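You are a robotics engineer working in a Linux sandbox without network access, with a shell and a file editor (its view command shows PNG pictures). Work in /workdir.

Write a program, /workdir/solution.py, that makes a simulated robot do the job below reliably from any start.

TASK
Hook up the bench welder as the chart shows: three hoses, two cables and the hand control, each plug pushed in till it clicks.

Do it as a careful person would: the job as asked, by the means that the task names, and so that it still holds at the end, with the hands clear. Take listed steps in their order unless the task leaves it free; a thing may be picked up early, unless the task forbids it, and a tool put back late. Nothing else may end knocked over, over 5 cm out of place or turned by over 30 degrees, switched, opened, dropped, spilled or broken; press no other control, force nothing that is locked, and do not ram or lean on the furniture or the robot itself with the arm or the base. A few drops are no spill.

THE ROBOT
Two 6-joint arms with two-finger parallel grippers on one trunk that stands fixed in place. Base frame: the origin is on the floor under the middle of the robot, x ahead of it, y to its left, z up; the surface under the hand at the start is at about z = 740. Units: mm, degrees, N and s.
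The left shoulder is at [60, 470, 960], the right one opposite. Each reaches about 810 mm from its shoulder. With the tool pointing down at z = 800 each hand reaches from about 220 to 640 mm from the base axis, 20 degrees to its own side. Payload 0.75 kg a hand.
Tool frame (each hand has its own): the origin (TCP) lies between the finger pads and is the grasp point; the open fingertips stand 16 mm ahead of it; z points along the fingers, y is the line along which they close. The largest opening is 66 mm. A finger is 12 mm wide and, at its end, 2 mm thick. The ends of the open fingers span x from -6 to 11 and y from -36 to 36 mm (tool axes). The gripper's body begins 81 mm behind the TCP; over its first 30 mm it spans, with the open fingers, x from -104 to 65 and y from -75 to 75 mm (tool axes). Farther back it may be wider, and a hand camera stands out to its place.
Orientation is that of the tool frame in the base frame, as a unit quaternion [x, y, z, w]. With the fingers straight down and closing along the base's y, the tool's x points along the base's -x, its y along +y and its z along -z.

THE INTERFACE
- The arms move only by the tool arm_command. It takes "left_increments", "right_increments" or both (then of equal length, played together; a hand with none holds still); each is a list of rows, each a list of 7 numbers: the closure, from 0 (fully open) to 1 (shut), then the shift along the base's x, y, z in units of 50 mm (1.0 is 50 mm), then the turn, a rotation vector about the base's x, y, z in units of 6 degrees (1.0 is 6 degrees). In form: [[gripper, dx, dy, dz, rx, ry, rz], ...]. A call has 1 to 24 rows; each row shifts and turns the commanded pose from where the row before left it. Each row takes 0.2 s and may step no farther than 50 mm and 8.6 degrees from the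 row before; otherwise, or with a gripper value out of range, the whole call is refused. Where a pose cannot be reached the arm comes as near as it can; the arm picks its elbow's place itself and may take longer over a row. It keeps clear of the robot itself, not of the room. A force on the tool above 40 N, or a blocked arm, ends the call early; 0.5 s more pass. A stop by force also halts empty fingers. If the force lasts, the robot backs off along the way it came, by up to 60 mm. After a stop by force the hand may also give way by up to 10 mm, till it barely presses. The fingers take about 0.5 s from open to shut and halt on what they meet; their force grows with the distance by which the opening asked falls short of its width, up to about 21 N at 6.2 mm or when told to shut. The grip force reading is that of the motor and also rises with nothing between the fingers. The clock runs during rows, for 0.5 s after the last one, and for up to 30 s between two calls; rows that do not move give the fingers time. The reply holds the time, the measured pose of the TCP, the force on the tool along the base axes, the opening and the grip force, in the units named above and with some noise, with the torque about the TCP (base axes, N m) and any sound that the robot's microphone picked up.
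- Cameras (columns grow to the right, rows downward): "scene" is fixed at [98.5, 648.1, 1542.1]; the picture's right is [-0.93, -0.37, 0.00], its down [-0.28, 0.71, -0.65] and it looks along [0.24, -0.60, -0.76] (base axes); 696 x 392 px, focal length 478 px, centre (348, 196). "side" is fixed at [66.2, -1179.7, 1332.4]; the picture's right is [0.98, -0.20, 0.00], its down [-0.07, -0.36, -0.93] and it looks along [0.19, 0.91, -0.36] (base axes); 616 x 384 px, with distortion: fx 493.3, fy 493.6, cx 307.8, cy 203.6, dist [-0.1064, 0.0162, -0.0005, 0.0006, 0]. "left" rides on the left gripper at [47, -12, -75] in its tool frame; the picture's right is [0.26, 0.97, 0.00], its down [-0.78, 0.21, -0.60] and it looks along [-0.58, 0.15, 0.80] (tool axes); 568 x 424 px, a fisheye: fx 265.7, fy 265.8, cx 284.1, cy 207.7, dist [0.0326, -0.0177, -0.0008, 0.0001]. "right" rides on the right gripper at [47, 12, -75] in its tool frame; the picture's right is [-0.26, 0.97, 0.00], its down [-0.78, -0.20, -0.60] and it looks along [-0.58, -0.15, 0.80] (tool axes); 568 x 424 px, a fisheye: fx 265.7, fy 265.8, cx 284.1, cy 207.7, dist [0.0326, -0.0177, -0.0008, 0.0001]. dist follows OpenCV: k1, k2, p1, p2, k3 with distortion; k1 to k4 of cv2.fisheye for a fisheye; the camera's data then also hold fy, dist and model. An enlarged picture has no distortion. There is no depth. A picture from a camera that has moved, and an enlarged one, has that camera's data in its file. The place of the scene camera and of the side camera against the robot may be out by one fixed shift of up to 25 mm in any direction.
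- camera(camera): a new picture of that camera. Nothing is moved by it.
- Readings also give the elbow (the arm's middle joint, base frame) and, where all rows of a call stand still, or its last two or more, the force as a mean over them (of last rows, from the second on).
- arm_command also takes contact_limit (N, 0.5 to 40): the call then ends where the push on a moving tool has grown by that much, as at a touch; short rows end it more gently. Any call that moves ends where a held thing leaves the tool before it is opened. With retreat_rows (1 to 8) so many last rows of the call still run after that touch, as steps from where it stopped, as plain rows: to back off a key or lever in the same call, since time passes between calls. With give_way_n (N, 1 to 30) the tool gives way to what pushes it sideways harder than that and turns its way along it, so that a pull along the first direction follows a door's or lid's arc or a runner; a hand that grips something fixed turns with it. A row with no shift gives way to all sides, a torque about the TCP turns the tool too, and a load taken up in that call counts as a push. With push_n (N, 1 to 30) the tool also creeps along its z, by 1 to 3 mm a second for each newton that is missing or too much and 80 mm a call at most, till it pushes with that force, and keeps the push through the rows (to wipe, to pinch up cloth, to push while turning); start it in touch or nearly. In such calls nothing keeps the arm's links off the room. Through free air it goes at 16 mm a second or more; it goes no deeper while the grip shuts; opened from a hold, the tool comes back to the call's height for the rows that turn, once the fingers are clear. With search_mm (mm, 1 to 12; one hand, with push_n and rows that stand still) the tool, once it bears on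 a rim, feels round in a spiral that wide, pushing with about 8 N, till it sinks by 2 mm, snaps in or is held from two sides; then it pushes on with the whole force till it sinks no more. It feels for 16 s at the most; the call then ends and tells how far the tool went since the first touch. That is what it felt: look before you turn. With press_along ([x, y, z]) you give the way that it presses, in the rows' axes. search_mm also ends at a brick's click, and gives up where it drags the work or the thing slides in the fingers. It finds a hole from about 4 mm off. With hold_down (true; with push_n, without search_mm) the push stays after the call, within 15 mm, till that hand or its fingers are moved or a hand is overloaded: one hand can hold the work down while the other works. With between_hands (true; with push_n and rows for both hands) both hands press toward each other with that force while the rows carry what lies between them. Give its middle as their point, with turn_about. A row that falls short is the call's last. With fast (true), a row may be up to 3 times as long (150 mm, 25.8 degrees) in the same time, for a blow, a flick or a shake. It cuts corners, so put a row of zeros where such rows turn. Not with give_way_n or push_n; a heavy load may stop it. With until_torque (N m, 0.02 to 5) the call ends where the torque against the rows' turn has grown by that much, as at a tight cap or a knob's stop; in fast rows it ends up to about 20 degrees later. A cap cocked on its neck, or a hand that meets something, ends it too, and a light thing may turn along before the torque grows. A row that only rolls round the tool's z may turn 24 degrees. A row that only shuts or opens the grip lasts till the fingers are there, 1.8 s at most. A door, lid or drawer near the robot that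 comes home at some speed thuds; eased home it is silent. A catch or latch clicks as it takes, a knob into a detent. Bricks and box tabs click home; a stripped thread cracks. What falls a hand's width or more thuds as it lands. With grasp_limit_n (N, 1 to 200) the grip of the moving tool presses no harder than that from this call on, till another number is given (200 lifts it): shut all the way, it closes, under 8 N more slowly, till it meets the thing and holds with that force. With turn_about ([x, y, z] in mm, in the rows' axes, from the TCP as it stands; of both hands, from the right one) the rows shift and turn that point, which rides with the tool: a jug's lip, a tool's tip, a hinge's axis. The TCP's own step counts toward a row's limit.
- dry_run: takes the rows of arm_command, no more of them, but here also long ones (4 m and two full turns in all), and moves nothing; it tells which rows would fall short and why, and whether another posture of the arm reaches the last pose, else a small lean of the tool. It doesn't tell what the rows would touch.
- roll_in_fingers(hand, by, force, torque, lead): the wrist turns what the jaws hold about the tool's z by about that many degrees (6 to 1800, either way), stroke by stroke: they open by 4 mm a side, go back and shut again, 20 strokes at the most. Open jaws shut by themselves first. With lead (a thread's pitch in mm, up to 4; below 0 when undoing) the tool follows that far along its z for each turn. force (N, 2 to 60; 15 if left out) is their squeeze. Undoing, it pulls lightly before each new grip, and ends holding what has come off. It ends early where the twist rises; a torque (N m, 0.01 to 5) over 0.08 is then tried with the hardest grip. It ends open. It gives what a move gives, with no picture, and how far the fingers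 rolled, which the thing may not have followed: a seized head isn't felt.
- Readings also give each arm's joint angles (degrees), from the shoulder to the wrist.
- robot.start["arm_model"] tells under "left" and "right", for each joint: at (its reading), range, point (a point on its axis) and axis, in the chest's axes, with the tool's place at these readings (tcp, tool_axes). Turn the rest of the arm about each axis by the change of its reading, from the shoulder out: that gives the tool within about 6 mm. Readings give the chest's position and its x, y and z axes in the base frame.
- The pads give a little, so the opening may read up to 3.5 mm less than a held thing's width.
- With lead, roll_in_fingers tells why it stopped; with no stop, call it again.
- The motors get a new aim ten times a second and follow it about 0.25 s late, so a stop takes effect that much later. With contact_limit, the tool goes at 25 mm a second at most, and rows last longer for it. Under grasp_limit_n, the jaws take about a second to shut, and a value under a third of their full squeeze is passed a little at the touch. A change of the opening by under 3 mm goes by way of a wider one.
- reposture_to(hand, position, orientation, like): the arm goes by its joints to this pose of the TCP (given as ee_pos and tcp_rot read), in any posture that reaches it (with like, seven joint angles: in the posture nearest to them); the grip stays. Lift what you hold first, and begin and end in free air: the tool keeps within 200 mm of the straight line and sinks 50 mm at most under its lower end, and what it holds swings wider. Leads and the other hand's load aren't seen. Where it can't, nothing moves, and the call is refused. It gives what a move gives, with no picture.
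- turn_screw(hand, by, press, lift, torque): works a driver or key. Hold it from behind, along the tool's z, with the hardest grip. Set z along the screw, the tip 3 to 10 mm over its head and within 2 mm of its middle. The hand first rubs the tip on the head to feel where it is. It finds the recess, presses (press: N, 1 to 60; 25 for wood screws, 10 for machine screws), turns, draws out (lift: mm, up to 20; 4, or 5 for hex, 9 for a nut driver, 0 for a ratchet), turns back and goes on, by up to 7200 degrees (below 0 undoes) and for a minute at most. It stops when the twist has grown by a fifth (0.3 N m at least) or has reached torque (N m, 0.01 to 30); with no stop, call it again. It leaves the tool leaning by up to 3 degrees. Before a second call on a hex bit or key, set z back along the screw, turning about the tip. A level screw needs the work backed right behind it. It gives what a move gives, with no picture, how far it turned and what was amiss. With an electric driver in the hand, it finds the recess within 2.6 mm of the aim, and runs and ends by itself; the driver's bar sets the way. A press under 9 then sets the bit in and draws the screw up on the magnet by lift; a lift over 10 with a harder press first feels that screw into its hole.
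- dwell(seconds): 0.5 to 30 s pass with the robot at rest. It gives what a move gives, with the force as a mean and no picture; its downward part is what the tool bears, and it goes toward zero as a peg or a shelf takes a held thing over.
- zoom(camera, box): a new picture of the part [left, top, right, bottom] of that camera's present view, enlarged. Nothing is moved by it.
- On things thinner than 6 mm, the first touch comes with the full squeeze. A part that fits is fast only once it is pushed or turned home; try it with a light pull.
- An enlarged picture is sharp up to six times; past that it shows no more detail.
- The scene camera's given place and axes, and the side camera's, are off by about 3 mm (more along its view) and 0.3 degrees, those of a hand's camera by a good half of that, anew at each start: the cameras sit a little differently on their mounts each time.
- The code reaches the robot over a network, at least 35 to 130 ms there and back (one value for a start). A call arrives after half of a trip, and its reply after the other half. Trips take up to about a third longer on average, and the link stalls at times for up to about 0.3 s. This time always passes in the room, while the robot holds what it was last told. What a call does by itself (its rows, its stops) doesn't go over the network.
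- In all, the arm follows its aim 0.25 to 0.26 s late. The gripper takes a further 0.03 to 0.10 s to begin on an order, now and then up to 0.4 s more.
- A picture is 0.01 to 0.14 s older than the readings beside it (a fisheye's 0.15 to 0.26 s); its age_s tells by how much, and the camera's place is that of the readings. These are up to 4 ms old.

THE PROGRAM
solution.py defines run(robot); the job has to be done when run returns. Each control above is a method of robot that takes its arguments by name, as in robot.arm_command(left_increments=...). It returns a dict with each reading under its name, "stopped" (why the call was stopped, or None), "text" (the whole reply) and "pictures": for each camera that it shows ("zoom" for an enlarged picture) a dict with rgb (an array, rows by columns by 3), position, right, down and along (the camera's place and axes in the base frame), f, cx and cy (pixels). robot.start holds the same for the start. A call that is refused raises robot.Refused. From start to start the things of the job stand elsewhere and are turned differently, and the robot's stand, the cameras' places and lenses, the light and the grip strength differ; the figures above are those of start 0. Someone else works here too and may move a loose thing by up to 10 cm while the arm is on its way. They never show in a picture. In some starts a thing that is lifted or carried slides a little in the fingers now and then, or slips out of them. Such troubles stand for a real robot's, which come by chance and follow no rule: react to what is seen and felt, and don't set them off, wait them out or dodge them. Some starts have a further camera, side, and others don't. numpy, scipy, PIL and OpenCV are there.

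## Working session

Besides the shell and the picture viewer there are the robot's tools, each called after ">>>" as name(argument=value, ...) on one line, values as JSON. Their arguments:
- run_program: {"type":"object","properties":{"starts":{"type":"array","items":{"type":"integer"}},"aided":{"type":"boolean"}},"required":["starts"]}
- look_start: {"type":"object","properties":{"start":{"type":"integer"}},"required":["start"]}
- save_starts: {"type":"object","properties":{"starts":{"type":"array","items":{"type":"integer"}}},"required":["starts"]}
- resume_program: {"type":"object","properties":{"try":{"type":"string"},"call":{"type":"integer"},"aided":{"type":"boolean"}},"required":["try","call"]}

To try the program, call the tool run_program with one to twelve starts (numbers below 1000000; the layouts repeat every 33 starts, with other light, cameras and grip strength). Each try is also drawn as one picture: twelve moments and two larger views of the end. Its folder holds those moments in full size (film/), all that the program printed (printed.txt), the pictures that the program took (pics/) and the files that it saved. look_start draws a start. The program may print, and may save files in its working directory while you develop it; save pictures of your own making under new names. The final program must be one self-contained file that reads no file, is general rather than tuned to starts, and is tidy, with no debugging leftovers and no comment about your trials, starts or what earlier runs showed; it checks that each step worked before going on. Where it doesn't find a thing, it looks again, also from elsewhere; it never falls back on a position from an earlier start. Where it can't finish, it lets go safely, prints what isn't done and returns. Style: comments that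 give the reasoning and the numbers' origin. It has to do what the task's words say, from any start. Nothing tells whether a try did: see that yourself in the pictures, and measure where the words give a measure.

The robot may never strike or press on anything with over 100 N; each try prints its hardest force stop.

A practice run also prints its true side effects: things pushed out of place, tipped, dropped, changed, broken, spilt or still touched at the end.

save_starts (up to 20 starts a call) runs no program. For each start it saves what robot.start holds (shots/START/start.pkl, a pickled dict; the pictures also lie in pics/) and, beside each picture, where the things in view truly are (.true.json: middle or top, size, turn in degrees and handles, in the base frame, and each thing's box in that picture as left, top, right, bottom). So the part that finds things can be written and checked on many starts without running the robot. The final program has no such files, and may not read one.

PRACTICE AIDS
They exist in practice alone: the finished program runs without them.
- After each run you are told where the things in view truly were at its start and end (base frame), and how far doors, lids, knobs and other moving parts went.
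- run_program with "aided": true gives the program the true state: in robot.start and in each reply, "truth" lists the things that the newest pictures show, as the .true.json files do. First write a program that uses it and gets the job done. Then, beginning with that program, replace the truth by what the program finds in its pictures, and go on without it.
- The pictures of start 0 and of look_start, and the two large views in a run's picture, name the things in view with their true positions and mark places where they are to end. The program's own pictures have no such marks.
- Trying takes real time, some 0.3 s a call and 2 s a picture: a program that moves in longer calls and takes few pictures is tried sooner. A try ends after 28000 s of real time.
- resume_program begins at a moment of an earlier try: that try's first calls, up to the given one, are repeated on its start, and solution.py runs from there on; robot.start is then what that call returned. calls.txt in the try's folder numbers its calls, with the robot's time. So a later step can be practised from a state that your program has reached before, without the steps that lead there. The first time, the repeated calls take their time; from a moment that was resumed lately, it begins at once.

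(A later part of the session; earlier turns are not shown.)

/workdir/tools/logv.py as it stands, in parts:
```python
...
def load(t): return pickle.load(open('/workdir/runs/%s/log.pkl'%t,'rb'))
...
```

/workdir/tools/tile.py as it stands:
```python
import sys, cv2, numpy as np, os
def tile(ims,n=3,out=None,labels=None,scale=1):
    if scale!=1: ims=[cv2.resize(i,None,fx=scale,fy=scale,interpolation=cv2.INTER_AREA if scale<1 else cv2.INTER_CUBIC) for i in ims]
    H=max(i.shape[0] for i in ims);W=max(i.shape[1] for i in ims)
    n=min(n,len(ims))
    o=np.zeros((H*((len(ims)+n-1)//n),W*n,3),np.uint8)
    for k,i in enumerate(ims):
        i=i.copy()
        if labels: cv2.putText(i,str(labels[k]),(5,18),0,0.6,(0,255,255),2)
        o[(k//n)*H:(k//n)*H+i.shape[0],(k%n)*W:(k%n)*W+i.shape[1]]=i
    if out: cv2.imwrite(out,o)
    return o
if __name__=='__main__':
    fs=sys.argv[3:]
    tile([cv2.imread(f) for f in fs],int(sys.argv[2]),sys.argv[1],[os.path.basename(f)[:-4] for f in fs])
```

```bash
cd /workdir; sed -n 330,520p src/i_job.py; cat src/x_dev.py
```

```text
        shape, inward = end.shape, end.socket.inward
        # From afar its place is good to some 10 mm, but its pin can't be inside a unit.
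        front = front - np.clip(3 - self.bench.clearance((front + shape.pin * axis)[None])[0], 0, 10) * inward
        hand, swing, roll, behind = self.plan_grasp(end, front, axis)
        arm, opening = self.use(hand), self.grasp_opening(end, swing, roll)
        axes = tool_axes(yaw_of(axis) + swing, PITCH, roll)
        above = grasp_place(shape, front, axis, behind, axes) + 35 * upward(axes) - 6 * axis
        self.hover(arm, arm.joints_for(above, axes), opening)
        view = arm.picture(box_round(front - shape.body / 2 * axis, [30, 34, 8]))
        front, axis, support = fit_lying(view, shape, front, axis, 0.66)
        dev_plug(view, shape, front, axis, support)  #DEV
        trace('   close', end.colour, front, yaw_of(axis), np.degrees(axis[2]), 'support', support)  #DEV
        # It may have been moved while the arm was on its way.  Later tries ask less: it may be partly hidden.
        if support < max(0.33, 0.45 - 0.03 * end.tries):
            raise Setback('the plug is no longer where it lay')
        end.seen = front
        place, yaw = grasp_place(shape, front, axis, behind, axes), yaw_of(axis) + swing
        # Where another lead tips the plug, the hand leans with it as far as there is room.
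        tilts = np.linspace(np.clip(0.7 * np.degrees(axis[2]), -16, 3), 0, 5)
        leans = [tool_axes(yaw, PITCH + tilt, roll) for tilt in tilts]
        axes = next((axes for axes in leans if self.gap(place, axes, opening) > 7), leans[-1])
        # A finger would land on a close neighbour.  So it comes down 1.5 mm beside the plug and pushes that clear.
        away = free_side(view, end.colour, place, yaw, opening + 4)
        away *= not roll and self.gap(place + opening / 2 * away, axes, opening) > 2
        if away.any(): trace('SIDESTEP', away)  #DEV
        place = place + ((opening - 0.5 * abs(swing)) / 2 - shape.radius - 1.5) * away
        place = self.descend(arm, place, axes, (shape.radius + 1.5) * away, shape.radius)
        if not roll:                          # a rolled hand goes on pressing, to sink as its lower finger rises
            arm.relax()
        arm.grip(0)
        hold, by_lead = Hold(arm, shape, front, axis), behind > shape.body / 2
        trace('shut', arm.where() - place, arm.force, arm.opening, hold.front)  #DEV
        hold.feel(by_lead)
        self.carried = end, front, views
        # It is lifted clear of the table, but first drawn out from under a plug that is in.
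        if self.gap_to_plugs(front + np.outer([-shape.body / 2, 0, shape.pin], axis)) < shape.radius + 5:
            place = place - 45 * inward
            trace('DRAWN OUT')  #DEV
            arm.nudge(place + 8 * upward(axes), axes, 6.0, free=False)
        arm.nudge(place + 25 * upward(axes) - 12 * axis, axes, free=False)
        if by_lead:
            # The lead would spring back if it were bent anew, so the plug keeps its heading.
            self.lay_down(heading(yaw), behind=behind)
            raise Setback('the plug lies too near a unit')
        return hold

    def descend(self, arm, place, axes, shove, tolerance):
        """Lowers the open hand to a place, or to one shifted by shove, till the fingertips feel the table.
        It shifts at a height of 7.5 mm: just over a lead, and at about the middle of a plug.  Returns the place."""
        steps = [(18, 10.0, place), (7.5, 10.0, place), (7.5, 4.0, place + shove), (-1.5, 4.0, place + shove)]
        for height, speed, place in steps if shove.any() else steps[:2] + steps[3:]:
            arm.nudge(place + height * upward(axes), axes, speed, free=height > 0)
            trace('   down', height, arm.where() - place)  #DEV
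            if arm.where()[2] > place[2] + max(height, 0) + tolerance:
                raise Setback('the hand came down on something')
        trace('touch', arm.where() - place, arm.force)  #DEV
        return place

    def lay_down(self, axis, allowed=lambda fronts: True, behind=0.0):
        """Lays the held plug down along a level axis, where it and the start of its lead find bare table."""
        arm, (end, home, views) = self.busy, self.carried
        shape, level, axes = end.shape, plug_axes(axis), tool_axes(yaw_of(axis), PITCH)
        shifts = np.mgrid[-90:106:15, -150:151:10, 0:1].reshape(3, -1).T
        fronts = home * [1, 1, 0] + (TABLE + shape.radius) * UP + shifts @ level.T
        patch = np.mgrid[-130:26:4, -24:25:3, 0:1].reshape(3, -1).T @ level.T
        # A lead across the patch covers 4 % of it, and so counts as much as 200 mm of way.
        costs = (5000 * clutter(views, end.colour, fronts[:, None] + patch).mean(1)
                 + np.linalg.norm(shifts, axis=1) + 0.5 * np.abs(fronts[:, 1] - end.socket.place[1]))
        costs += 400 * sum(self.under_loop(c, fronts) for c in NEIGHBOUR if c in self.leads and c != end.colour)
        # A lead that is in at its other end reaches some 30 mm beyond its own socket; farther, it tugs the plug away.
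        for socket in (other.socket for other in self.leads[end.colour] if other.done):
            reach = np.linalg.norm(socket.place - end.socket.place) + 30
            costs += 15 * np.maximum(np.linalg.norm((fronts - socket.place)[:, :2], axis=1) - reach, 0)
        costs += 1000 * ~(allowed(fronts) & (self.bench.clearance(fronts) > 55) & (fronts[:, 0] > 340))
        front = min((fronts[k] for k in np.argsort(costs)[:60]),
                    key=lambda front: self.cost(arm, grasp_place(shape, front, axis, behind), axes, WIDE_OPEN) > 40)
        place = grasp_place(shape, front, axis, behind)
        trace('lay down', home, front, np.sort(costs)[:3])  #DEV
        self.travel(arm, arm.joints_for(place + 22 * UP, axes), 25.0)
        arm.nudge(place + 2 * UP, axes, 6.0, free=False)
        end.seen = front
        self.let_go(arm)

    def pull_out(self, end, front, axis):
        """Takes a plug that is only part way in from its socket, with a fresh grip."""
        arm, shape, inward = self.busy, end.shape, end.socket.inward
        axes, place = plug_axes(axis) @ LEVEL, grasp_place(shape, front, axis)
        arm.grip(2 * shape.radius + 14)
        for away in (25, 8, 0):
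            arm.nudge(place - away * axes[:, 2], axes)
        arm.grip(0)
        hold = Hold(arm, shape, front, axis)
        hold.feel()
        self.carried = end, end.socket.place - 75 * inward, []
        arm.nudge(place - (shape.pin + 15) * inward, axes, 5.0, free=False)
        return hold

    def let_go(self, arm):
        """Opens a little, so as to touch no neighbour, and draws back along the fingers."""
        arm.relax()
        arm.grip(arm.opening + 13)
        self.carried = None
        p, r = arm.pose()
        arm.nudge(p - 45 * r[:, 2], r, 15.0, free=False)

    def plug_in(self, end, hold):
        """Carries a held plug to its socket, pushes it home and lets go."""
        arm = hold.arm
        roll = self.plan_entry(arm, end, hold.tip, lambda roll: hold.axes_for(end.socket, roll))[1]
        entry = Entry(hold, end.socket, roll)
        # Held a little low and to the camera's side, the plug stands against the white panel and the ring shows whole.
        self.travel(arm, entry.joints(-18, 9 * SENSE[arm.hand], -10), 25.0)
        if not entry.sight([2.5, 1.5, 2.5, 1.5, 4], [3, 4, 4]):
            raise Setback('the socket does not show')
        entry.enter()
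        entry.push()
        end.clicked, end.pops = True, self.pops()
        self.let_go(arm)

    def connect(self, end):
        """One try at one plug."""
        trace('=====', end.colour, end.socket.label, 'try', end.tries, end.socket.place)  #DEV
        part_way = self.inspect(end) if end.tries else None
        if not end.done:
            self.plug_in(end, self.pull_out(end, *part_way) if part_way else self.pick(end))
            self.inspect(end)

    # -- the whole job ------------------------------------------------------
    def back_off(self, tried):
        """After a setback: lays down what is still held and gets the hand into the open.
        If the hand was held back on the way, it next goes straight down, and after that just lets go."""
        arm = self.busy
        if self.carried and not self.carried[0].clicked and arm.opening > 3 and tried < 2:
            arm.relax()
            p, r = arm.pose()
            if not tried:
                arm.nudge(p - 30 * (r @ LEVEL.T)[:, 0], r, 6.0, free=False)       # the pin comes out of its hole
                return self.lay_down(self.carried[0].socket.inward)
            arm.nudge(np.r_[p[:2], TABLE + FINGER_DROP + 3], r, 6.0, free=False)
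        if arm and (self.carried or arm.where()[2] < CRUISE - 5):
            self.let_go(arm)

    def attempt(self, step, *arguments):
        """Runs a step.  If it fails, makes the hand safe and returns the reason."""
        troubles = Setback, self.robot.Refused, ValueError, cv2.error       # the last two: a fit that has no data
        try:
            step(*arguments)
            return None
        except troubles as trouble:
            trace('SETBACK', trouble)  #DEV
            reason = str(trouble)
        for tried in range(5):
            try:
                self.back_off(tried)
                break
            except troubles as trouble:  #DEV
                trace('SETBACK in recovery', trouble)  #DEV
            except troubles:
                continue
        return reason

    def run(self):
        every_end = [end for lead in self.leads.values() for end in lead]
        self.survey()
        self.leads = {colour: lead for colour, lead in self.leads.items()
                      if all(end.socket.unit.pose is not None for end in lead)}
        ends = [end for end in every_end if end.colour in self.leads]
        # Work on one plug can clear the way for another, or loosen it.  So the two ends of a lead take turns,
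        # and there are several rounds, each ending with a look at all the plugs.
        for tries in (4, 7, 10):
            for colour in self.leads:
                while any(end.tries < tries for end in self.loose(colour)):
                    end = min(self.loose(colour), key=lambda end: end.tries)
                    end.trouble = self.attempt(self.connect, end) or 'the plug does not stay in'
                    end.tries += 1
            for end in sorted(ends, key=lambda end: end.socket.place[1]):
                self.attempt(self.inspect, end)
            if all(end.done for end in ends):
                break
        self.attempt(self.use, None)
        for end in every_end:
            if not end.done:
                print(f'Not done: the {end.colour} plug is not in {end.socket}: {end.trouble}.')
        if all(end.done for end in every_end):
            print('All eleven plugs have clicked and are still in.')


def run(robot):
    Job(robot).run()


import pickle, traceback, time
np.set_printoptions(precision=2, suppress=True, linewidth=250)
_D = dict(n=0, pics=[], im=None, calls=[], truth=None)


def _fmt(x):
    if isinstance(x, (float, np.floating)): return '%.2f' % x
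    if isinstance(x, (list, tuple)): return '(' + ' '.join(_fmt(v) for v in x) + ')'
    return str(x)


def trace(*a):
    with open('trace.txt', 'a') as f: f.write('c%d p%d ' % (_D['n'], len(_D['pics']) - 1) + ' '.join(_fmt(x) for x in a) + '\n')


def _dots(px, col):
    im = _D['im']
    for p in px.reshape(-1, 2):
        if np.abs(p).max() < 5000: cv2.circle(im, (int(p[0] * 8), int(p[1] * 8)), 7, col, -1, cv2.LINE_AA, 3)
    cv2.imwrite('d%03d.jpg' % (len(_D['pics']) - 1), im)


def dev_picture(arm, view):
    _D['pics'].append(dict(n=_D['n'], hand=arm.hand, q=arm.q.copy(), opening=arm.opening, offset=arm.offset.copy(), mount=arm.mount,
                           mount_error=arm.mount_error.copy(), truth=_D['truth'], fits=[], covered=cv2.imencode('.png', view.covered)[1],
                           pic=dict(png=cv2.imencode('.png', view.rgb.astype(np.uint8))[1], f=view.f, cx=view.centre[0] + .5, cy=view.centre[1] + .5)))
    _D['im'] = np.ascontiguousarray((255 * (view.rgb[..., ::-1] / 255) ** 0.75).astype(np.uint8))
    _dots(np.zeros((0, 2)), 0)


def dev_plug(view, shape, front, axis, support):
    A = plug_axes(axis); px = view.project(front + shape.outline((view.place - front) @ A)[0] @ A.T)
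    _D['pics'][-1]['fits'].append(('plug', [k for k, v in SHAPES.items() if v is shape][0], view.place, view.axes, front, axis, support))
    cv2.putText(_D['im'], 'plug %.2f' % support, (400, 25), 0, 0.8, (0, 255, 255), 2)
    _dots(px[view.shows(px)], (255, 255, 0))


def dev_ring(view, middle, inward, rim):
    px = view.project(middle + RING * circle(90) @ np.array([np.cross(UP, inward), UP]))
    _D['pics'][-1]['fits'].append(('ring', view.place, view.axes, middle, inward, rim))
    cv2.putText(_D['im'], 'ring %.2f' % rim, (400, 55), 0, 0.8, (0, 255, 255), 2)
    _dots(np.vstack([px[view.shows(px)], view.project(middle)]), (255, 0, 255))


class _Spy:
    def __init__(self, robot): self._r = robot; self.start = robot.start; self.Refused = robot.Refused

    def __getattr__(self, name):
        def call(**k):
            r = getattr(self._r, name)(**k); _D['n'] += 1
            if r.get('truth'): _D['truth'] = r['truth']
            _D['calls'].append((name, k, {a: b for a, b in r.items() if a not in ('pictures', 'text')}))
            if r.get('heard') or r.get('stopped'): trace('   EVENT', r.get('heard'), r.get('stopped'))
            return r
        return call


_run = run


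def run(robot):
    try:
        _run(_Spy(robot))
    except Exception:
        trace(traceback.format_exc()); print('CRASH', traceback.format_exc()[-300:])
    finally:
        pickle.dump((_D['pics'], _D['calls']), open('log.pkl', 'wb'))
```

```bash
cd /workdir; cat src/h_hold.py src/e_bench.py
```

```text
# ---------------------------------------------------------------------------
# A plug in the hand, and bringing it home.
# ---------------------------------------------------------------------------
# The fingers lean 42 degrees: with less the gripper's body meets a tall panel, with more the camera meets the table.
PITCH = 42.0
LEVEL = tool_axes(0, PITCH)
FINGER_DROP = 20.0        # the fingertips' lowest corner under the TCP at that lean
FINGER_REACH = 15.5       # and their foremost corner ahead of it
ENTERED = 4.3             # a pin that is caught on the hole's edge reads up to 3.3 mm deep


def box_round(middle, half):
    """Points round a box, for a picture to take in."""
    return middle + np.array([(i, j, k) for i in (-1, 0, 1) for j in (-1, 0, 1) for k in (-1, 1)]) * half


class Hold:
    """A plug in the fingers.  Its pose is counted in the hand's level frame: the TCP, with the axes
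    that are the base's when the tool has the axes LEVEL."""

    def __init__(self, arm, shape, front, axis):
        self.arm, self.shape = arm, shape
        origin, axes = self.frame()
        # Shutting the fingers centres the plug between them and lines it up with them.
        self.front, self.axis = (front - origin) @ axes * [1, 0, 1], unit(axis @ axes * [1, 0, 1])

    def frame(self):
        p, r = self.arm.pose()
        return p, r @ LEVEL.T

    @property
    def tip(self):
        """The pin's tip in the tool's axes."""
        return (self.front + self.shape.pin * self.axis) @ LEVEL

    def feel(self, by_lead=False):
        """Checks by the opening that the plug's body, or else its lead or sleeve, is between the fingers."""
        width = 2 * self.shape.radius - 1.0       # the pads give by about 1 mm
        if not (1.5 if by_lead else width - 2) < self.arm.opening < width + 2:
            raise Setback('the fingers do not hold the plug')

    def axes_for(self, socket, roll):
        """The tool's axes that point the plug into a socket."""
        return plug_axes(socket.inward) @ rot_x(roll) @ plug_axes(self.axis).T @ LEVEL

    def measure(self, ring, spread):
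        """Fits the plug's pose to a new picture, which is returned with the plug and the fingers masked."""
        self.feel()
        origin, axes = self.frame()
        body = origin + axes @ (self.front - 0.7 * self.shape.body * self.axis)
        view = self.arm.picture(np.vstack([box_round(body, [4, 19, 19]), box_round(ring, [1, 20, 22])]), masked=1)
        # The second, wider search is for a plug that has slid or tipped in the fingers.
        near, far = (fit_plug(view.within(origin, axes), self.shape, self.front, self.axis, doubt)
                     for doubt in (spread, [6, 1, 4, 1, 10]))
        trace('   fits', near[0], near[1] * 57.3, near[2], far[0], far[1] * 57.3, far[2])  #DEV
        self.front, self.axis, support = far if far[2] > near[2] + 0.06 else near
        dev_plug(view.within(origin, axes), self.shape, self.front, self.axis, support)  #DEV
        # Tipped up by over 9 degrees, or held too near its front, it would bring the hand against the panel.
        # Tipped down by over 22, it would bring the camera level with its lead.
        if support < 0.42 or not -0.38 < self.axis[2] < 0.16 or self.front[0] < FINGER_REACH + 1:
            raise Setback('the plug lies badly in the fingers')
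        rims = [(s, *(r * c)) for s, r in self.shape.profile[:6] for c in circle(16)]
        view.cover(origin + (self.front + rims @ plug_axes(self.axis).T) @ axes.T)
        view.cover(self.arm.fingers()[1])
        return view


class Entry:
    """The way of a held plug into its socket.  Places are those of the pin's tip, counted from the
    middle of the hole: inward, sideways and up."""

    def __init__(self, hold, socket, roll):
        self.hold, self.arm, self.socket, self.roll = hold, hold.arm, socket, roll
        self.hole, self.axes = socket.place, plug_axes(socket.inward)
        self.snaps = self.arm.heard('snap')

    def clicked(self):
        return self.arm.heard('snap') > self.snaps

    def joints(self, *place):
        axes = self.hold.axes_for(self.socket, self.roll)
        return self.arm.joints_for(self.hole + self.axes @ place, axes, self.hold.tip)

    def tip(self):
        return (self.arm.where(self.hold.tip) - self.hole) @ self.axes

    def press(self, place, force, wiggle=0.0):
        """Pushes with a force; a wiggle of so many N goes once round it to free a pin that has caught."""
        round_it = [force + wiggle * np.r_[0, c] for c in circle(12)] if wiggle else []
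        self.arm.press(self.joints(*place), self.hold.tip, [self.axes @ f for f in [force, *round_it, force]])
        self.hold.feel()

    def sight(self, plug_doubt, ring_doubt):
        """Measures the plug and the ring in one picture, so that the camera's own errors cancel."""
        view = self.hold.measure(self.hole, plug_doubt)
        hole, rim = fit_ring(view, self.hole, self.socket.inward, ring_doubt)
        dev_ring(view, hole, self.socket.inward, rim)  #DEV
        trace('   ring', (hole - self.socket.place) @ self.axes, rim, 'tip', self.tip())  #DEV
        if rim > 0.12:
            self.hole = hole
        return rim > 0.12

    def enter(self):
        """Sets the pin into the hole, which takes it from 1.5 mm off."""
        arm = self.arm
        for tried, off in enumerate([(0, 0), (0, 0), (0, 0.8), (0, -0.8), (0.8, 0), (-0.8, 0)]):
            # From 20 mm out all joints go on one way, which takes up their play and tells their lag.
            arm.follow([self.joints(-20, 0, 0)], free=not tried)
            arm.follow([self.joints(-11, 0, 0)], still=2)
            self.sight([0.7, 0.4, 0.7, 0.7, 1.5], [0.5, 1, 1])
            for depth in (-7, -3.5):
                arm.follow([self.joints(depth, *off)])
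            near = self.tip()  #DEV
            for force, wiggle in ((4, 0), (5, 3)):
                self.press((4, *off), np.array([force, 0, 0]), wiggle)
                trace('enter', tried, wiggle, near, self.tip(), arm.force @ self.axes)  #DEV
                if self.tip()[0] > ENTERED:
                    return
                if self.tip()[0] < 1.5:           # flat on the ring: more force would only tip the plug
                    break
        raise Setback('the pin does not find the hole')

    def push(self):
        """Pushes ever harder till the latch clicks.  It takes some 12 N; the fingers slide at about 25."""
        sideways = np.zeros(2)
        for force in (4, 9, 14, 18, 21, 24):
            depth, *off = self.tip()
            # 3 N against each mm that the hand strays beyond the pin's play.
            sideways -= 3.0 * (off - np.clip(off, -0.8, 0.8))
            try:
                self.press((min(depth + 3, self.hold.shape.pin), 0, 0), np.r_[force, sideways], 4.0 * (force > 20))
            except Setback:
                if not self.clicked():        # after the click, a stop only means that the plug is home
                    raise
            trace('push', force, sideways, self.tip() - [self.hold.shape.pin, 0, 0], self.arm.force @ self.axes)  #DEV
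            if self.clicked():
                return
        raise Setback('the plug did not click')


# ---------------------------------------------------------------------------
# The bench: where the four units stand.  The rings also serve to calibrate the
# arms, so the units' poses, the joints' offsets and the cameras' mounts are
# fitted together to all the rings seen so far.
# ---------------------------------------------------------------------------
# Each unit's width with its feet, the spacing of its sockets, and those from left to right as its panel names them.
UNITS = {
    'water cooler': (156.0, 62.0, [('RETURN', 'red'), ('SUPPLY', 'blue')]),
    'torch block': (290.0, 60.0, [('COLD', 'blue'), ('HOT', 'red'), ('POWER', 'grey'), ('GAS', 'green')]),
    'welder': (236.0, 58.0, [('GAS', 'green'), ('MINUS', 'grey'), ('REMOTE', 'wide'), ('PLUS', 'grey')]),
    'earth block': (130.0, 0.0, [('WORK', 'grey')]),
}
OFFSET_SD = np.array([1.5, 1.5, 1.5, 2.0, 2.0, 4.0])       # the readings are out by 2 to 6 degrees in all
MOUNT_SD = np.array([1.7, 1.7, 1.7, 0.2, 0.2, 0.2])        # a good half of 3 mm and 0.3 degrees
SLACK_SD = np.full(6, 0.15)                                # the part of the offsets that changes with the posture


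class Unit:
    def __init__(self, name, width, spacing, sockets):
        self.name, self.width, self.spacing = name, width, spacing
        self.pose = None                                   # x, y of the middle of its sockets, and yaw
        self.sockets = [Socket(self, label, kind, ((len(sockets) - 1) / 2 - k) * spacing)
                        for k, (label, kind) in enumerate(sockets)]


class Socket:
    def __init__(self, owner, label, kind, shift):
        self.unit, self.label, self.kind, self.shift = owner, label, kind, shift

    def __str__(self):
        return f"the {self.unit.name}'s {self.label} socket"

    @property
    def inward(self):
        return heading(self.unit.pose[2])

    @property
    def place(self):
        x, y, yaw = self.unit.pose
        return np.array([x, y, SOCKET_HEIGHT]) + self.shift * heading(yaw + 90)


class Sighting:
    """The rings of one picture."""

    def __init__(self, arm, rings):
        self.arm, self.q, self.rings = arm, arm.q.copy(), rings
        self.slack = np.zeros(6)

    def place_of(self, ring):
        place, axes = self.arm.camera(self.q + self.slack)
        return place + axes @ ring.middle

    def misfit(self):
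        """The rims' errors in units of their scatter."""
        place, axes = self.arm.camera(self.q + self.slack)
        errors = []
        for ring in self.rings:
            if ring.socket:
                gaps = plane_gaps(ring.planes, (ring.socket.place - place) @ axes, ring.socket.inward @ axes)
                # Blur widens or narrows a whole rim alike, so its mean gap counts for little.
                errors.append((gaps - 0.9 * gaps.mean()) * ring.pixels_per_mm / 0.3)
        return np.concatenate(errors)


class Bench:
    def __init__(self, arms):
        self.arms = arms
        self.units = {name: Unit(name, *row) for name, row in UNITS.items()}
        self.sightings = []

    def socket(self, name, label):
        return next(socket for socket in self.units[name].sockets if socket.label == label)

    def sockets(self):
        """The sockets whose places are known."""
        return [socket for u in self.units.values() if u.pose is not None for socket in u.sockets]

    def clearance(self, points):
        """How far each point lies in front of the units or beside them, seen from above."""
        gaps = [np.maximum(-c[:, 0], np.abs(c[:, 1]) - u.width / 2) for u in self.units.values() if u.pose is not None
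                for c in [(points - u.pose * [1, 1, 0]) @ rot_z(u.pose[2])]]
        return np.min(gaps, 0) if gaps else np.full(len(points), np.inf)

    def note(self, arm, view):
        """Adds the rings that a picture shows."""
        sighting = Sighting(arm, find_rings(view))
        sighting.rings = [r for r in sighting.rings if abs(sighting.place_of(r)[2] - SOCKET_HEIGHT) < 45]
        self.sightings.append(sighting)
        self.name_pairs(sighting)
        self.adjust()
        if self.name_singles():
            self.adjust()

    def name_pairs(self, sighting):
        """Two rings side by side tell which they are: no pair of kinds occurs twice."""
        rings = sorted(sighting.rings, key=lambda ring: -sighting.place_of(ring)[1])
        for left, right in zip(rings, rings[1:]):
            gap = np.linalg.norm(sighting.place_of(left) - sighting.place_of(right))
            for u in self.units.values():
                for a, b in zip(u.sockets, u.sockets[1:]):
                    # With a hidden ring between them they would be two spacings apart.
                    if (a.kind, b.kind) == (left.kind, right.kind) and 0.5 < gap / u.spacing < 1.5:
                        left.socket, right.socket = a, b
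                        if u.pose is None:
                            u.pose = sighting.place_of(left) * [1, 1, 0] - [0, a.shift, 0]

    def name_singles(self):
        """Names lone rings by the units already placed; the lone grey one right of the welder is WORK."""
        welder, earth = self.units['welder'], self.units['earth block']
        named = False
        for sighting in self.sightings:
            for ring in (r for r in sighting.rings if not r.socket):
                place = sighting.place_of(ring)
                if earth.pose is None and welder.pose is not None and ring.kind == 'grey':
                    if place[1] < welder.sockets[-1].place[1] - 50:
                        earth.pose = place * [1, 1, 0]
                for socket in self.sockets():
                    if socket.kind == ring.kind and np.linalg.norm((socket.place - place) * [0.5, 1, 0.5]) < 20:
                        ring.socket, named = socket, True
        return named

    def adjust(self):
        """Gauss-Newton steps on all the unknowns, which are changed in place."""
        sightings = [s for s in self.sightings if any(ring.socket for ring in s.rings)]
        blocks = [(a.offset, OFFSET_SD) for a in self.arms] + [(a.mount_error, MOUNT_SD) for a in self.arms]
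        blocks += [(u.pose, np.array([1e4, 1e4, 15.0])) for u in self.units.values() if u.pose is not None]
        blocks += [(s.slack, SLACK_SD) for s in sightings]
        ends = np.cumsum([len(values) for values, _ in blocks])
        index = {id(values): np.arange(end - len(values), end) for (values, _), end in zip(blocks, ends)}
        prior = np.concatenate([sd ** -2.0 for _, sd in blocks])
        for _ in range(8):
            normal, pull = np.diag(prior), -prior * np.concatenate([values for values, _ in blocks])
            for s in sightings:
                used = [s.arm.offset, s.arm.mount_error, s.slack]
                used += [u.pose for u in {ring.socket.unit for ring in s.rings if ring.socket}]
                misfit, rows = s.misfit(), []
                for values in used:
                    for k in range(len(values)):
                        values[k] += 1e-3
                        rows.append((s.misfit() - misfit) / 1e-3)
                        values[k] -= 1e-3
                rows, at = np.array(rows), np.concatenate([index[id(values)] for values in used])
                normal[np.ix_(at, at)] += rows @ rows.T
                pull[at] -= rows @ misfit
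            step = np.linalg.solve(normal, pull)
            for values, _ in blocks:
                values += step[index[id(values)]]
            if np.abs(step).max() < 0.3:
                break
```

```bash
cd /workdir; cat src/c_view.py src/f_plug.py src/g_find.py
```

```text
# ---------------------------------------------------------------------------
# Pictures.  Only enlarged ones are used: they are free of distortion.
# ---------------------------------------------------------------------------
SCATTER = np.vstack([np.zeros(5), np.random.default_rng(0).normal(size=(1200, 5))])     # changes of a pose to try


class View:
    """A picture and the place and axes (right, down, along) of the camera that took it."""

    def __init__(self, picture, place, axes):
        self.rgb = np.asarray(picture['rgb'], np.float32)
        self.smooth = cv2.GaussianBlur(self.rgb, (0, 0), 0.7)
        self.f = picture['f']
        self.centre = np.array([picture['cx'], picture['cy']]) - 0.5      # as array indices
        self.place, self.axes = place, axes
        self.covered = np.zeros(self.rgb.shape[:2], np.uint8)
        self.tints = None
        self._slopes = {}

    def within(self, origin, axes):
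        """The same picture, with places counted in another frame."""
        view = copy.copy(self)
        view.place, view.axes = (self.place - origin) @ axes, axes.T @ self.axes
        return view

    def cover(self, points):
        """Masks what lies behind the convex body that has these corners."""
        hull = cv2.convexHull(np.int32(self.project(points).clip(-9999, 9999)))
        cv2.fillConvexPoly(self.covered, hull, 1)
        cv2.polylines(self.covered, [hull], True, 1, 5)

    def project(self, points):
        c = (points - self.place) @ self.axes
        return self.centre + self.f * c[..., :2] / np.maximum(c[..., 2:], 1e-3)

    def rays(self, pixels):
        """Directions in the camera's own axes."""
        return np.concatenate([(pixels - self.centre) / self.f, np.ones(pixels.shape[:-1] + (1,))], -1)

    def shows(self, pixels, margin=2):
        size = np.array(self.rgb.shape[1::-1])
        return ((pixels >= margin) & (pixels <= size - 1 - margin)).all(-1) & (sample(self.covered, pixels) == 0)

    def slopes(self, blur):
        """The gradients of the colours' logarithms, so that edges count alike in shade and light."""
        if blur not in self._slopes:
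            smooth = np.log(cv2.GaussianBlur(self.rgb, (0, 0), blur) + 14.0)
            self._slopes[blur] = [cv2.Scharr(smooth, -1, *d) * (2.5 * blur / 32) for d in ((1, 0), (0, 1))]
        return self._slopes[blur]

    def contrast(self, pixels, normals, blur):
        """The strength of an edge across each normal, less what runs the other way."""
        gx, gy = (sample(g, pixels) for g in self.slopes(blur))
        across = np.linalg.norm(gx * normals[..., :1] + gy * normals[..., 1:], axis=-1)
        along = np.linalg.norm(gy * normals[..., :1] - gx * normals[..., 1:], axis=-1)
        return np.maximum(across - along, 0)


def sample(image, pixels):
    """Interpolated values at any array of pixel places."""
    flat = np.clip(pixels.reshape(-1, 2), -9, 9999).astype(np.float32)
    padded = np.concatenate([flat, np.zeros((-len(flat) % 512, 2), np.float32)]).reshape(-1, 512, 2)
    values = cv2.remap(image, padded, None, cv2.INTER_LINEAR, borderMode=cv2.BORDER_REPLICATE)
    return values.reshape((-1,) + image.shape[2:])[:len(flat)].reshape(pixels.shape[:-1] + image.shape[2:])


def seek_edges(view, pixels, normals, reach, blur):
    """For each pixel, the distance along its normal to the likeliest edge, and that edge's strength."""
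    steps = np.linspace(-reach, reach, 25)
    strength = view.contrast(pixels[:, None] + steps[:, None] * normals[:, None], normals[:, None], blur)
    peak = np.zeros_like(strength, bool)
    peak[:, 1:-1] = (strength[:, 1:-1] >= strength[:, :-2]) & (strength[:, 1:-1] > strength[:, 2:])
    best = np.argmax(peak * np.sqrt(strength) * np.exp(-(steps / reach) ** 2), 1).clip(1, len(steps) - 2)
    rows = np.arange(len(pixels))
    before, at, after = (strength[rows, best + k] for k in (-1, 0, 1))
    shift = np.clip(0.5 * (after - before) / np.maximum(2 * at - before - after, 1e-6), -1, 1)
    return steps[best] + shift * (steps[1] - steps[0]), at * peak[rows, best] * view.shows(pixels)


# ---------------------------------------------------------------------------
# A plug is a solid of revolution.  Its pose is the middle of its body's front
# face and the axis towards the pin's tip.
# ---------------------------------------------------------------------------
class Shape:
    def __init__(self, pin, pin_radius, body, radius, sleeve_radii, lead_radius, sleeve=9.0, bevel=1.5, nose=1.2):
        self.pin, self.pin_radius, self.body, self.radius = pin, pin_radius, body, radius
        end = -body - sleeve
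        self.tail = -end                      # from the body's front to where the lead begins
        self.profile = np.array([
            (pin, pin_radius - nose), (pin - nose, pin_radius), (0, pin_radius), (0, radius),
            (bevel - body, radius), (-body, radius - bevel), (-body, sleeve_radii[0]),
            (end, sleeve_radii[1]), (end, lead_radius), (end - 60, lead_radius + 2)])

    def resting_height(self, axis):
        """The height of the body's middle when it lies on the table or, with a dipping axis, stands on its pin."""
        return TABLE + max(self.radius, self.pin_radius - (self.body / 2 + self.pin) * axis[2])

    def outline(self, eye):
        """Points of the edges that show from eye (in the plug's axes, x to the tip), and their tangents."""
        points, tangents = [], []
        for s, r in self.profile[:-2]:
            a = np.linspace(0, 2 * np.pi, int(6 * r) + 8, endpoint=False)
            points.append(np.c_[np.full_like(a, s), r * np.cos(a), r * np.sin(a)])
            tangents.append(np.c_[0 * a, -np.sin(a), np.cos(a)])
        for k in (1, 3, 6):                   # the flanks of the pin, the body and the sleeve
            (s0, r0), (s1, r1) = self.profile[k:k + 2]
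            slope = (r1 - r0) / (s1 - s0)
            grazing = (r0 + slope * (eye[0] - s0)) / np.hypot(eye[1], eye[2])
            t = np.linspace(0.1, 0.9, int((s0 - s1) / 1.5))[:, None]
            for side in (-1, 1) if abs(grazing) < 1 else ():
                a = np.arctan2(eye[2], eye[1]) + side * np.arccos(grazing)
                p0, p1 = (np.array([s, r * np.cos(a), r * np.sin(a)]) for s, r in self.profile[k:k + 2])
                points.append(p0 + t * (p1 - p0))
                tangents.append(np.tile(unit(p1 - p0), (len(t), 1)))
        points, tangents = np.concatenate(points), np.concatenate(tangents)
        ray = points[:, None] + np.linspace(0.6, 70, 90)[:, None] * unit(eye - points)[:, None]
        solid = np.interp(-ray[..., 0], -self.profile[:, 0] + 1e-6 * np.arange(10), self.profile[:, 1], 0, 0)
        seen = (np.hypot(ray[..., 1], ray[..., 2]) > solid - 0.03).all(1)
        seen |= seen.sum() < 10               # from within the lead, a fit must still have points to fail on
        return points[seen], tangents[seen]


def plug_axes(axis):
    side = unit(np.cross(UP, axis))
    return np.c_[axis, side, np.cross(axis, side)]


def moved(front, axis, change, pivot):
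    """The pose after a change (along, sideways, up in mm; yaw, pitch in degrees) about a point of the axis."""
    axes = plug_axes(axis)
    change = np.asarray(change, float)
    new_axis = unit(axis + np.tan(np.radians(change[..., 3:5])) @ axes[:, 1:].T)
    return front + pivot * axis + change[..., :3] @ axes.T - pivot * new_axis, new_axis


def drawn(view, points, front, axis):
    """The pixels of points given in the plug's axes, for one pose or an array of them."""
    side = unit(np.cross(UP, axis))
    axes = np.stack([axis, side, np.cross(axis, side)], -2)
    return view.project(front[..., None, :] + points @ axes)


def normals_of(view, points, tangents, front, axis):
    pixels = drawn(view, points, front, axis)
    along = unit(drawn(view, points + 0.1 * tangents, front, axis) - pixels)
    return pixels, along[:, ::-1] * [1, -1]


def fit_plug(view, shape, front, axis, spread):
    """The pose near the given one whose outline the picture's edges bear out best.

    spread is the doubt about each of the five changes of `moved`.
    Returns the pose and the share of the outline that has an edge."""
    pivot = -shape.body / 2
    scale = view.f / np.linalg.norm(front + pivot * axis - view.place)       # pixels per mm
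    spread = np.asarray(spread, float)
    change = np.zeros(5)

    def outline():
        pose = moved(front, axis, change, pivot)
        points, tangents = shape.outline((view.place - pose[0]) @ plug_axes(pose[1]))
        pixels, normals = normals_of(view, points, tangents, *pose)
        keep = view.shows(pixels)
        keep |= keep.sum() < 10
        return points[keep], pixels[keep], normals[keep]

    # First a scatter of poses that narrows round the best, on edges that get sharper with it.
    for share in (1.0, 0.5, 0.3, 0.15):
        points, _, normals = outline()
        guesses = change + share * spread * SCATTER
        blur = float(np.clip(round(0.3 * share * scale * spread[:3].max()), 1, 6))
        contrast = view.contrast(drawn(view, points, *moved(front, axis, guesses, pivot)), normals, blur)
        change = guesses[np.argmax(np.minimum(contrast, 0.3).mean(1) - 0.001 * ((guesses / spread) ** 2).sum(1))]
    # Then least squares on the nearest edges.  A dozen facets stand in for each circle: 0.1 mm of scatter.
    noise = 0.4 + 0.1 * scale
    for reach in noise * np.array([5, 4, 3, 2.5, 2.5]):
        points, pixels, normals = outline()
        gaps, strength = seek_edges(view, pixels, normals, reach, 1.0)
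        steps = drawn(view, points, *moved(front, axis, change + 0.01 * np.eye(5), pivot))
        slopes = ((steps - pixels) * normals).sum(-1).T / 0.01
        step = np.zeros(5)
        for _ in range(4):
            # Neighbouring points err alike, so each counts for a quarter.
            weight = 0.25 * np.minimum(strength / 0.12, 1) ** 2 / (noise ** 2 + (gaps - slopes @ step) ** 2)
            step = np.linalg.solve(slopes.T * weight @ slopes + np.diag(spread ** -2.0),
                                   slopes.T * weight @ gaps - change / spread ** 2)
        change = change + step
    support = np.mean((strength > 0.05) & (np.abs(gaps - slopes @ step) < 1.3 * noise))
    return (*moved(front, axis, change, pivot), support)


def fit_lying(view, shape, front, axis, enough):
    """fit_plug for a plug on the table.  Seen from behind, its flanks fit at many places along it, and it may
    rest on another lead: so the fit begins anew, shifted or tipped, till its support is enough."""
    doubt, fits = [3, 2, 2.5, 3.5, 2.5], []
    for along, tilt in ((0, 0), (-6, 0), (6, 0), (-3, -9), (-3, 9)):
        start = moved(front, axis, [along, 0, abs(tilt) / 3, 0, tilt], -shape.body / 2)
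        fits.append(fit_plug(view, shape, *start, doubt))
        new_front, new_axis, _ = fits[-1]
        # A fit that has sunk into the table by more than the cameras' error is slid back along the line of sight.
        middle = new_front - shape.body / 2 * new_axis
        sunk, sight = shape.resting_height(new_axis) - middle[2], view.place - middle
        if sunk > 2.5:
            fits.append(fit_plug(view, shape, new_front + sunk / sight[2] * sight, new_axis, doubt))
        if max(fit[2] for fit in fits) > enough:
            break
    return max(fits, key=lambda fit: fit[2])


# ---------------------------------------------------------------------------
# Finding plugs on the table.  A tint is (red over green, blue over green,
# brightness), in logarithms and against the table's, which takes out the light.
# ---------------------------------------------------------------------------
TINTS = {'red': (0.9, 0.15, -0.1), 'blue': (-0.46, 0.74, 0.0), 'green': (-0.68, -0.26, -0.1),
         'yellow': (0.1, -0.86, 0.15), 'black': (-0.07, 0.2, -0.55), 'grey': (-0.11, 0.23, 0.25),
         'brass': (0.11, -0.44, -0.1)}
# The plugs' sizes as close pictures give them; the body's radius is the mean one of its twelve facets.
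WATER_PLUG = Shape(pin=16, pin_radius=3.5, body=32, radius=7.87, sleeve_radii=(4.8, 4.1), lead_radius=3.0)
CABLE_PLUG = Shape(pin=18, pin_radius=4.5, body=42, radius=10.82, sleeve_radii=(6.6, 4.3), lead_radius=3.5)
SHAPES = {'red': WATER_PLUG, 'blue': WATER_PLUG, 'black': CABLE_PLUG, 'yellow': CABLE_PLUG,
          'green': Shape(pin=16, pin_radius=2.75, body=30, radius=7.37, sleeve_radii=(4.5, 4.0), lead_radius=3.0),
          'grey': Shape(pin=12, pin_radius=5.5, body=30, radius=8.85, sleeve_radii=(5.4, 3.6), lead_radius=2.5)}


def tints_of(view):
    red, green, blue = np.moveaxis(np.log(view.smooth + 14.0), -1, 0)
    tints = np.dstack([red - green, blue - green, (red + green + blue) / 3])
    tints[..., :2] -= np.median(tints[:len(tints) // 2, :, :2], (0, 1))     # the upper half is mostly table
    bare = np.float32(np.linalg.norm(tints[..., :2], axis=-1) < 0.08) + 1e-4
    # The hand shades the table unevenly, so brightness is taken against the bare table close by.
    tints[..., 2] -= cv2.GaussianBlur(bare * tints[..., 2], (0, 0), 25) / cv2.GaussianBlur(bare, (0, 0), 25)
    return tints


def likeness(view, colour):
    """How like a colour each pixel is, from 0 to 1."""
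    if view.tints is None:
        view.tints = tints_of(view)
    tint = np.array(TINTS[colour])
    width = 0.02 + 0.36 * np.linalg.norm(tint[:2])
    widths = (width, width, 0.35 if colour in ('black', 'grey') else 0.7)
    return np.float32(np.exp(-0.5 * (((view.tints - tint) / widths) ** 2).sum(-1))) * (view.covered == 0)


def patches_of(view, colour, height, step):
    """The points of a level grid at which a picture shows a colour."""
    grid = np.mgrid[-350:350:step, -350:350:step].reshape(2, -1).T + view.place[:2]
    points = np.c_[grid, np.full(len(grid), height)]
    pixels = view.project(points)
    return points[view.shows(pixels, 8) & (sample(likeness(view, colour), pixels) > 0.4)]


def find_plugs(view, colour, allowed, dip=0.0):
    """The poses (front, axis) and scores of the plugs of a colour that lie where allowed(points) holds.

    With a dip (degrees) they stand on their pin's tip, as when another lead holds theirs up."""
    shape = SHAPES[colour]
    body, pin, sleeve = (likeness(view, c) for c in (colour, 'grey' if colour == 'grey' else 'brass', 'black'))
    half = shape.body / 2
    middles = patches_of(view, colour, shape.resting_height(rot_y(dip)[:, 0]), 2.5)
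    middles = middles[allowed(middles)][:, None]
    if not len(middles):
        return []
    axes, scores = [(rot_z(yaw) @ rot_y(dip))[:, 0] for yaw in np.arange(-180, 180, 7.5)], []
    for axis in axes:
        ray = unit(middles - view.place)
        across = unit(np.cross(axis, ray))
        # The body's ends hide so much of the pin or the sleeve beyond them.
        lean = ray @ axis / np.linalg.norm(np.cross(axis, ray), axis=-1)

        def mean(image, alongs, sides, shift=0.0):
            s, t = (a.reshape(-1, 1) for a in np.meshgrid(alongs, sides))
            points = middles + (s + np.reshape(shift, (-1, 1, 1))) * axis + t * across
            return sample(image, view.project(points)).mean(1)

        # The colour on the body and not beside it; the pin ahead, narrower than the body; the sleeve behind.
        hidden = np.clip(shape.radius * lean, 0, shape.pin - 1)
        scores.append(mean(body, np.linspace(-0.6, 0.9, 5) * half, np.array([-0.65, 0.65]) * shape.radius)
                      - mean(body, np.linspace(-0.8, 0.8, 4) * half, np.array([-1.4, 1.4]) * shape.radius)
                      + 0.4 * mean(pin, half + shape.pin * np.array([0.4, 0.6]), [0], 0.5 * hidden)
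                      - 0.4 * mean(body, [half + 3], np.array([-0.9, 0.9]) * shape.radius, 0.5 * hidden)
                      + 0.3 * mean(sleeve, [-half - 3, -half - 6], [-2, 2]))
    scores, found = np.array(scores), []
    while scores.max() > (0.62 if dip else 0.75):       # a dipping plug hides its pin, and so scores less
        k, i = np.unravel_index(scores.argmax(), scores.shape)
        found.append((middles[i, 0] + half * axes[k], axes[k], scores[k, i]))
        scores[:, np.linalg.norm(middles - middles[i], axis=-1)[:, 0] < shape.body] = 0
    return found


def plugs_in(view, colour, allowed, dips=(0, 13, 26)):
    """The plugs that a picture shows by both their colours and their outline: (front, axis, merit).

    The merit is positive where the two together leave no doubt."""
    shape, finds = SHAPES[colour], []
    for dip in dips:
        for front, axis, score in find_plugs(view, colour, allowed, dip)[:4]:
            if any(merit > 0.15 and np.linalg.norm(known - front) < shape.body for known, _, merit in finds):
                continue
            needed = max(0.4, 1.5 - score) + (0.12 if dip else 0)
            front, axis, support = fit_lying(view, shape, front, axis, min(needed, 0.6))
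            # Any blot may pass for a plug seen end on.  So a doubtful one must show its lead, 12 degrees aslant.
            aslant = np.linalg.norm(np.cross(axis, unit(front - view.place))) > 0.21
            pixels = view.project(front - np.outer([0, shape.tail + 5, shape.tail + 10, shape.tail + 15], axis))
            has_lead = view.shows(pixels).all() and sample(likeness(view, colour), pixels[1:]).mean() > 0.35
            dev_plug(view, shape, front, axis, support)  #DEV
            trace('   plug', colour, dip, front, yaw_of(axis), np.degrees(axis[2]), 'score', score, 'support', support, 'merit %.2f' % (support - needed), 'lead' * int(has_lead), 'aslant' * int(aslant))  #DEV
            if (support > needed and not dip) or (support > 0.45 and aslant and has_lead):
                finds.append((front, axis, support - needed))
    return distinct(finds, shape)


def distinct(finds, shape):
    """The best find of each plug, by merit."""
    kept = []
    for find in sorted(finds, key=lambda find: -find[2]):
        if all(np.linalg.norm(find[0] - known[0]) > shape.body + 5 for known in kept):
            kept.append(find)
    return kept


def crossings(view, top, under):
    """The points of the table where a lead of one colour lies over a lead of another:
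    there the upper colour shows, and the lower one on both sides of it."""
    points = patches_of(view, top, TABLE + 7, 1.5)
    if not len(points):
        return points
    # The leads are 7 mm thick at most, so 8 to 14 mm to either side lies beyond the upper one.
    steps = np.array([[reach * heading(yaw) for reach in (8, 11, 14)] for yaw in range(0, 180, 10)])
    lower = likeness(view, under)
    sides = [sample(lower, view.project(points[:, None, None] + side * steps)).mean(-1) for side in (1, -1)]
    return points[np.minimum(*sides).max(1) > 0.45]


def on_lead(points, front, axis):
    """Whether more than a few stray points lie in a cone round the first 180 mm of a plug's lead."""
    back, aside, _ = ((front - points) @ plug_axes(axis)).T
    return np.sum((back < 180) & (np.abs(aside) < 8 + 0.3 * back)) > 4


def clutter(views, own, points):
    """How likely it is that a lead of another colour than own lies at each point; a little where no picture tells."""
    found = np.full(points.shape[:-1], -1.0)
    for view in views:
        others, pixels = np.max([likeness(view, c) for c in SHAPES if c != own], 0), view.project(points)
        found = np.maximum(found, np.where(view.shows(pixels), sample(others, pixels) > 0.4, -1))
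    return np.where(found < 0, 0.015, found)


def free_side(view, colour, place, yaw, reach):
    """Where a neighbour lies within 11 mm of one flank of a plug, and nothing within reach on the other:
    the way to that free side.  Else zero.  place is the TCP's for the grip, whose fingertips land just ahead of it."""
    tips = place * [1, 1, 0] + (TABLE + 5) * UP + np.outer(range(-3, 10, 2), heading(yaw))
    steps = np.outer(np.arange(SHAPES[colour].radius + 2, reach), heading(yaw + 90))[:, None]
    taken = {side: clutter([view], colour, tips + side * steps) for side in (1, -1)}
    return heading(yaw + 90) * sum(side for side in taken if taken[-side][:10].mean() > 0.2 > 2 * taken[side].mean())
```

```bash
cd /workdir; ls; ls shots | head -50; python3 - <<'E'
import json,glob
f=sorted(glob.glob('shots/14/pics/*.true.json'))
print(f)
d=json.load(open(f[0]))
print(json.dumps(d)[:5000])
E
cat tools/tr.sh; cat tools/pics.py; cat tools/mkresume.py
```

```text
__pycache__
build.sh
pics
runs
shots
solution.py
src
src_034
start0
tools
v
xlib.py
0
1
10
11
12
13
14
15
16
17
18
19
2
20
21
22
23
24
25
26
27
28
29
3
30
31
32
4
5
6
7
8
9
['shots/14/pics/000_left.true.json', 'shots/14/pics/000_right.true.json', 'shots/14/pics/000_scene.true.json', 'shots/14/pics/000_side.true.json']
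{"time_s": 0.0, "things": [{"name": "blue hose", "centre": [345.0, 208.0, 746.0], "corners": [[403.0, 269.0, 748.0], [342.0, 261.0, 744.0], [332.0, 156.0, 746.0], [392.0, 141.0, 748.0]], "top_z": 748.0, "box": [269, 61, 364, 142]}, {"name": "blue plug", "centre": [431.0, 267.0, 748.0], "size": [16.0, 16.0, 57.0], "yaw": -93.0, "tilt": 90, "foot_top_z": [740.0, 756.0], "box": [329, 139, 352, 171]}, {"name": "blue plug", "centre": [419.0, 141.0, 748.0], "size": [16.0, 16.0, 57.0], "yaw": -91.0, "tilt": 90, "foot_top_z": [740.0, 756.0], "box": [256, 105, 274, 142]}, {"name": "red hose", "centre": [358.0, 208.0, 744.0], "corners": [[456.0, 88.0, 748.0], [443.0, 337.0, 748.0], [341.0, 306.0, 743.0], [336.0, 123.0, 743.0]], "top_z": 748.0, "box": [221, 58, 391, 169]}, {"name": "red plug", "centre": [470.0, 339.0, 748.0], "size": [16.0, 16.0, 57.0], "yaw": -85.0, "tilt": 90, "foot_top_z": [740.0, 756.0]}, {"name": "red plug", "centre": [484.0, 89.0, 748.0], "size": [16.0, 16.0, 57.0], "yaw": -89.0, "tilt": 90, "foot_top_z": [740.0, 756.0], "box": [214, 135, 228, 169]}, {"name": "green hose", "centre": [285.0, -37.0, 747.0], "corners": [[351.0, 1.0, 751.0], [289.0, 10.0, 751.0], [253.0, -65.0, 744.0], [316.0, -105.0, 747.0]], "top_z": 751.0, "box": [103, -33, 211, 71]}, {"name": "green plug", "centre": [376.0, -7.0, 748.0], "size": [15.0, 15.0, 55.0], "yaw": -108.0, "tilt": 85, "foot_top_z": [738.0, 759.0], "box": [162, 51, 184, 87]}, {"name": "green plug", "centre": [342.0, -113.0, 747.0], "size": [15.0, 15.0, 55.0], "yaw": -107.0, "tilt": 90, "foot_top_z": [739.0, 756.0], "box": [100, 17, 124, 56]}, {"name": "black cable", "centre": [330.0, -72.0, 747.0], "corners": [[422.0, 37.0, 751.0], [325.0, 23.0, 744.0], [304.0, -160.0, 747.0], [405.0, -194.0, 751.0]], "top_z": 751.0, "box":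 [51, -27, 223, 130]}, {"name": "black plug", "centre": [455.0, 34.0, 751.0], "size": [22.0, 22.0, 69.0], "yaw": -95.0, "tilt": 90, "foot_top_z": [740.0, 762.0], "box": [182, 106, 201, 126]}, {"name": "black plug", "centre": [438.0, -197.0, 751.0], "size": [22.0, 22.0, 69.0], "yaw": -95.0, "tilt": 90, "foot_top_z": [739.0, 763.0], "box": [51, 68, 77, 116]}, {"name": "yellow cable", "centre": [339.0, -355.0, 745.0], "corners": [[410.0, -310.0, 751.0], [355.0, -299.0, 744.0], [311.0, -406.0, 744.0], [358.0, -437.0, 751.0]], "top_z": 751.0, "box": [-5, -1, 55, 89]}, {"name": "yellow plug", "centre": [441.0, -322.0, 751.0], "size": [22.0, 22.0, 69.0], "yaw": -112.0, "tilt": 90, "foot_top_z": [740.0, 762.0], "box": [8, 66, 30, 109]}, {"name": "yellow plug", "centre": [389.0, -450.0, 751.0], "size": [22.0, 22.0, 69.0], "yaw": -112.0, "tilt": 90, "foot_top_z": [740.0, 762.0]}, {"name": "grey lead", "centre": [319.0, -266.0, 745.0], "corners": [[414.0, -248.0, 749.0], [414.0, -248.0, 749.0], [267.0, -289.0, 744.0], [264.0, -336.0, 752.0]], "top_z": 753.0, "box": [-8, -43, 97, 102]}]}
#!/bin/bash
# tr.sh try regex : compact trace
grep -E "$2" /workdir/runs/$1/trace.txt | sed -E 's/ +/ /g; s/\[ /[/g; s/ \]/]/g; s/\(\) None//; s/([0-9]\.[0-9])[0-9]/\1/g' | cut -c1-${3:-150}
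import sys,cv2
sys.path.insert(0,'/workdir/tools')
from tile import tile
import glob
d=glob.glob(f'/workdir/runs/*{sys.argv[1]}')[0]; ids=[]
for a in sys.argv[2].split(','):
    ids+=list(range(int(a.split('-')[0]),int(a.split('-')[-1])+1))
ims=[(i,cv2.imread(f'{d}/d{i:03d}.jpg')) for i in ids]; ims=[x for x in ims if x[1] is not None]
n=int(sys.argv[3]) if len(sys.argv)>3 else 5
tile([x[1] for x in ims],n,'/workdir/v/a.png',[x[0] for x in ims],min(1,1500/568/min(n,len(ims))))
"""Writes src/x_resume.py: a practice hook that restores the program's knowledge at a call of an earlier try."""
import re,sys,numpy as np
num=r'-?\d+\.?\d*(?:e-?\d+)?'
t,call=sys.argv[1],int(sys.argv[2]); stop=sys.argv[3].split(',') if len(sys.argv)>3 else []
done=[];tries={}
for l in open(f'runs/{t}/trace.txt'):
    if not re.match(r'c\d+ ',l) or int(l.split()[0][1:])>call: continue
    if ' bench ' in l: v=list(map(float,re.findall(num,l[l.index('['):])))
    if ' inspect ' in l and 'DONE' in l: done.append(cur)
    if '=====' in l:
        cur=(l.split()[3],float(re.findall(num,l[l.index('['):])[1])); tries[cur]=int(l.split()[6])
open('src/x_resume.py','w').write(f'''

_V=np.array({v}); _DONE={done}; _TRIES={tries}; _SKIP={stop}
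_init=Job.__init__
def _init2(self,robot):
    start=dict(robot.start); start['pictures']={{h:robot.camera(camera=h)['pictures'][h] for h in HANDS}}; start['heard']=None
    robot.start=start
    _init(self,robot)
    for c in _SKIP: del self.leads[c]
def _survey(self):
    for u,p in zip(self.bench.units.values(),_V[:12].reshape(4,3)): u.pose=p.copy()
    for a,p in zip(self.arms.values(),_V[12:].reshape(2,12)): a.offset[:]=p[:6]; a.mount_error[:]=p[6:]
    for a in self.arms.values():
        a.reposture(bring_tcp(a.hand,a.q,forward(a.hand,a.q)[0]+[-15,0,25])); self.travel(a,self.rest_joints(a))
    for lead in self.leads.values():
        for e in lead:
            for (c,y),n in _TRIES.items():
                if c==e.colour and abs(y-e.socket.place[1])<3:
                    e.tries=n; e.done=e.clicked=(c,y) in _DONE
    trace('bench', [(u.pose) for u in self.bench.units.values()], [(a.offset, a.mount_error) for a in self.arms.values()])
Job.__init__=_init2; Job.survey=_survey
''')
print(done,tries)
```

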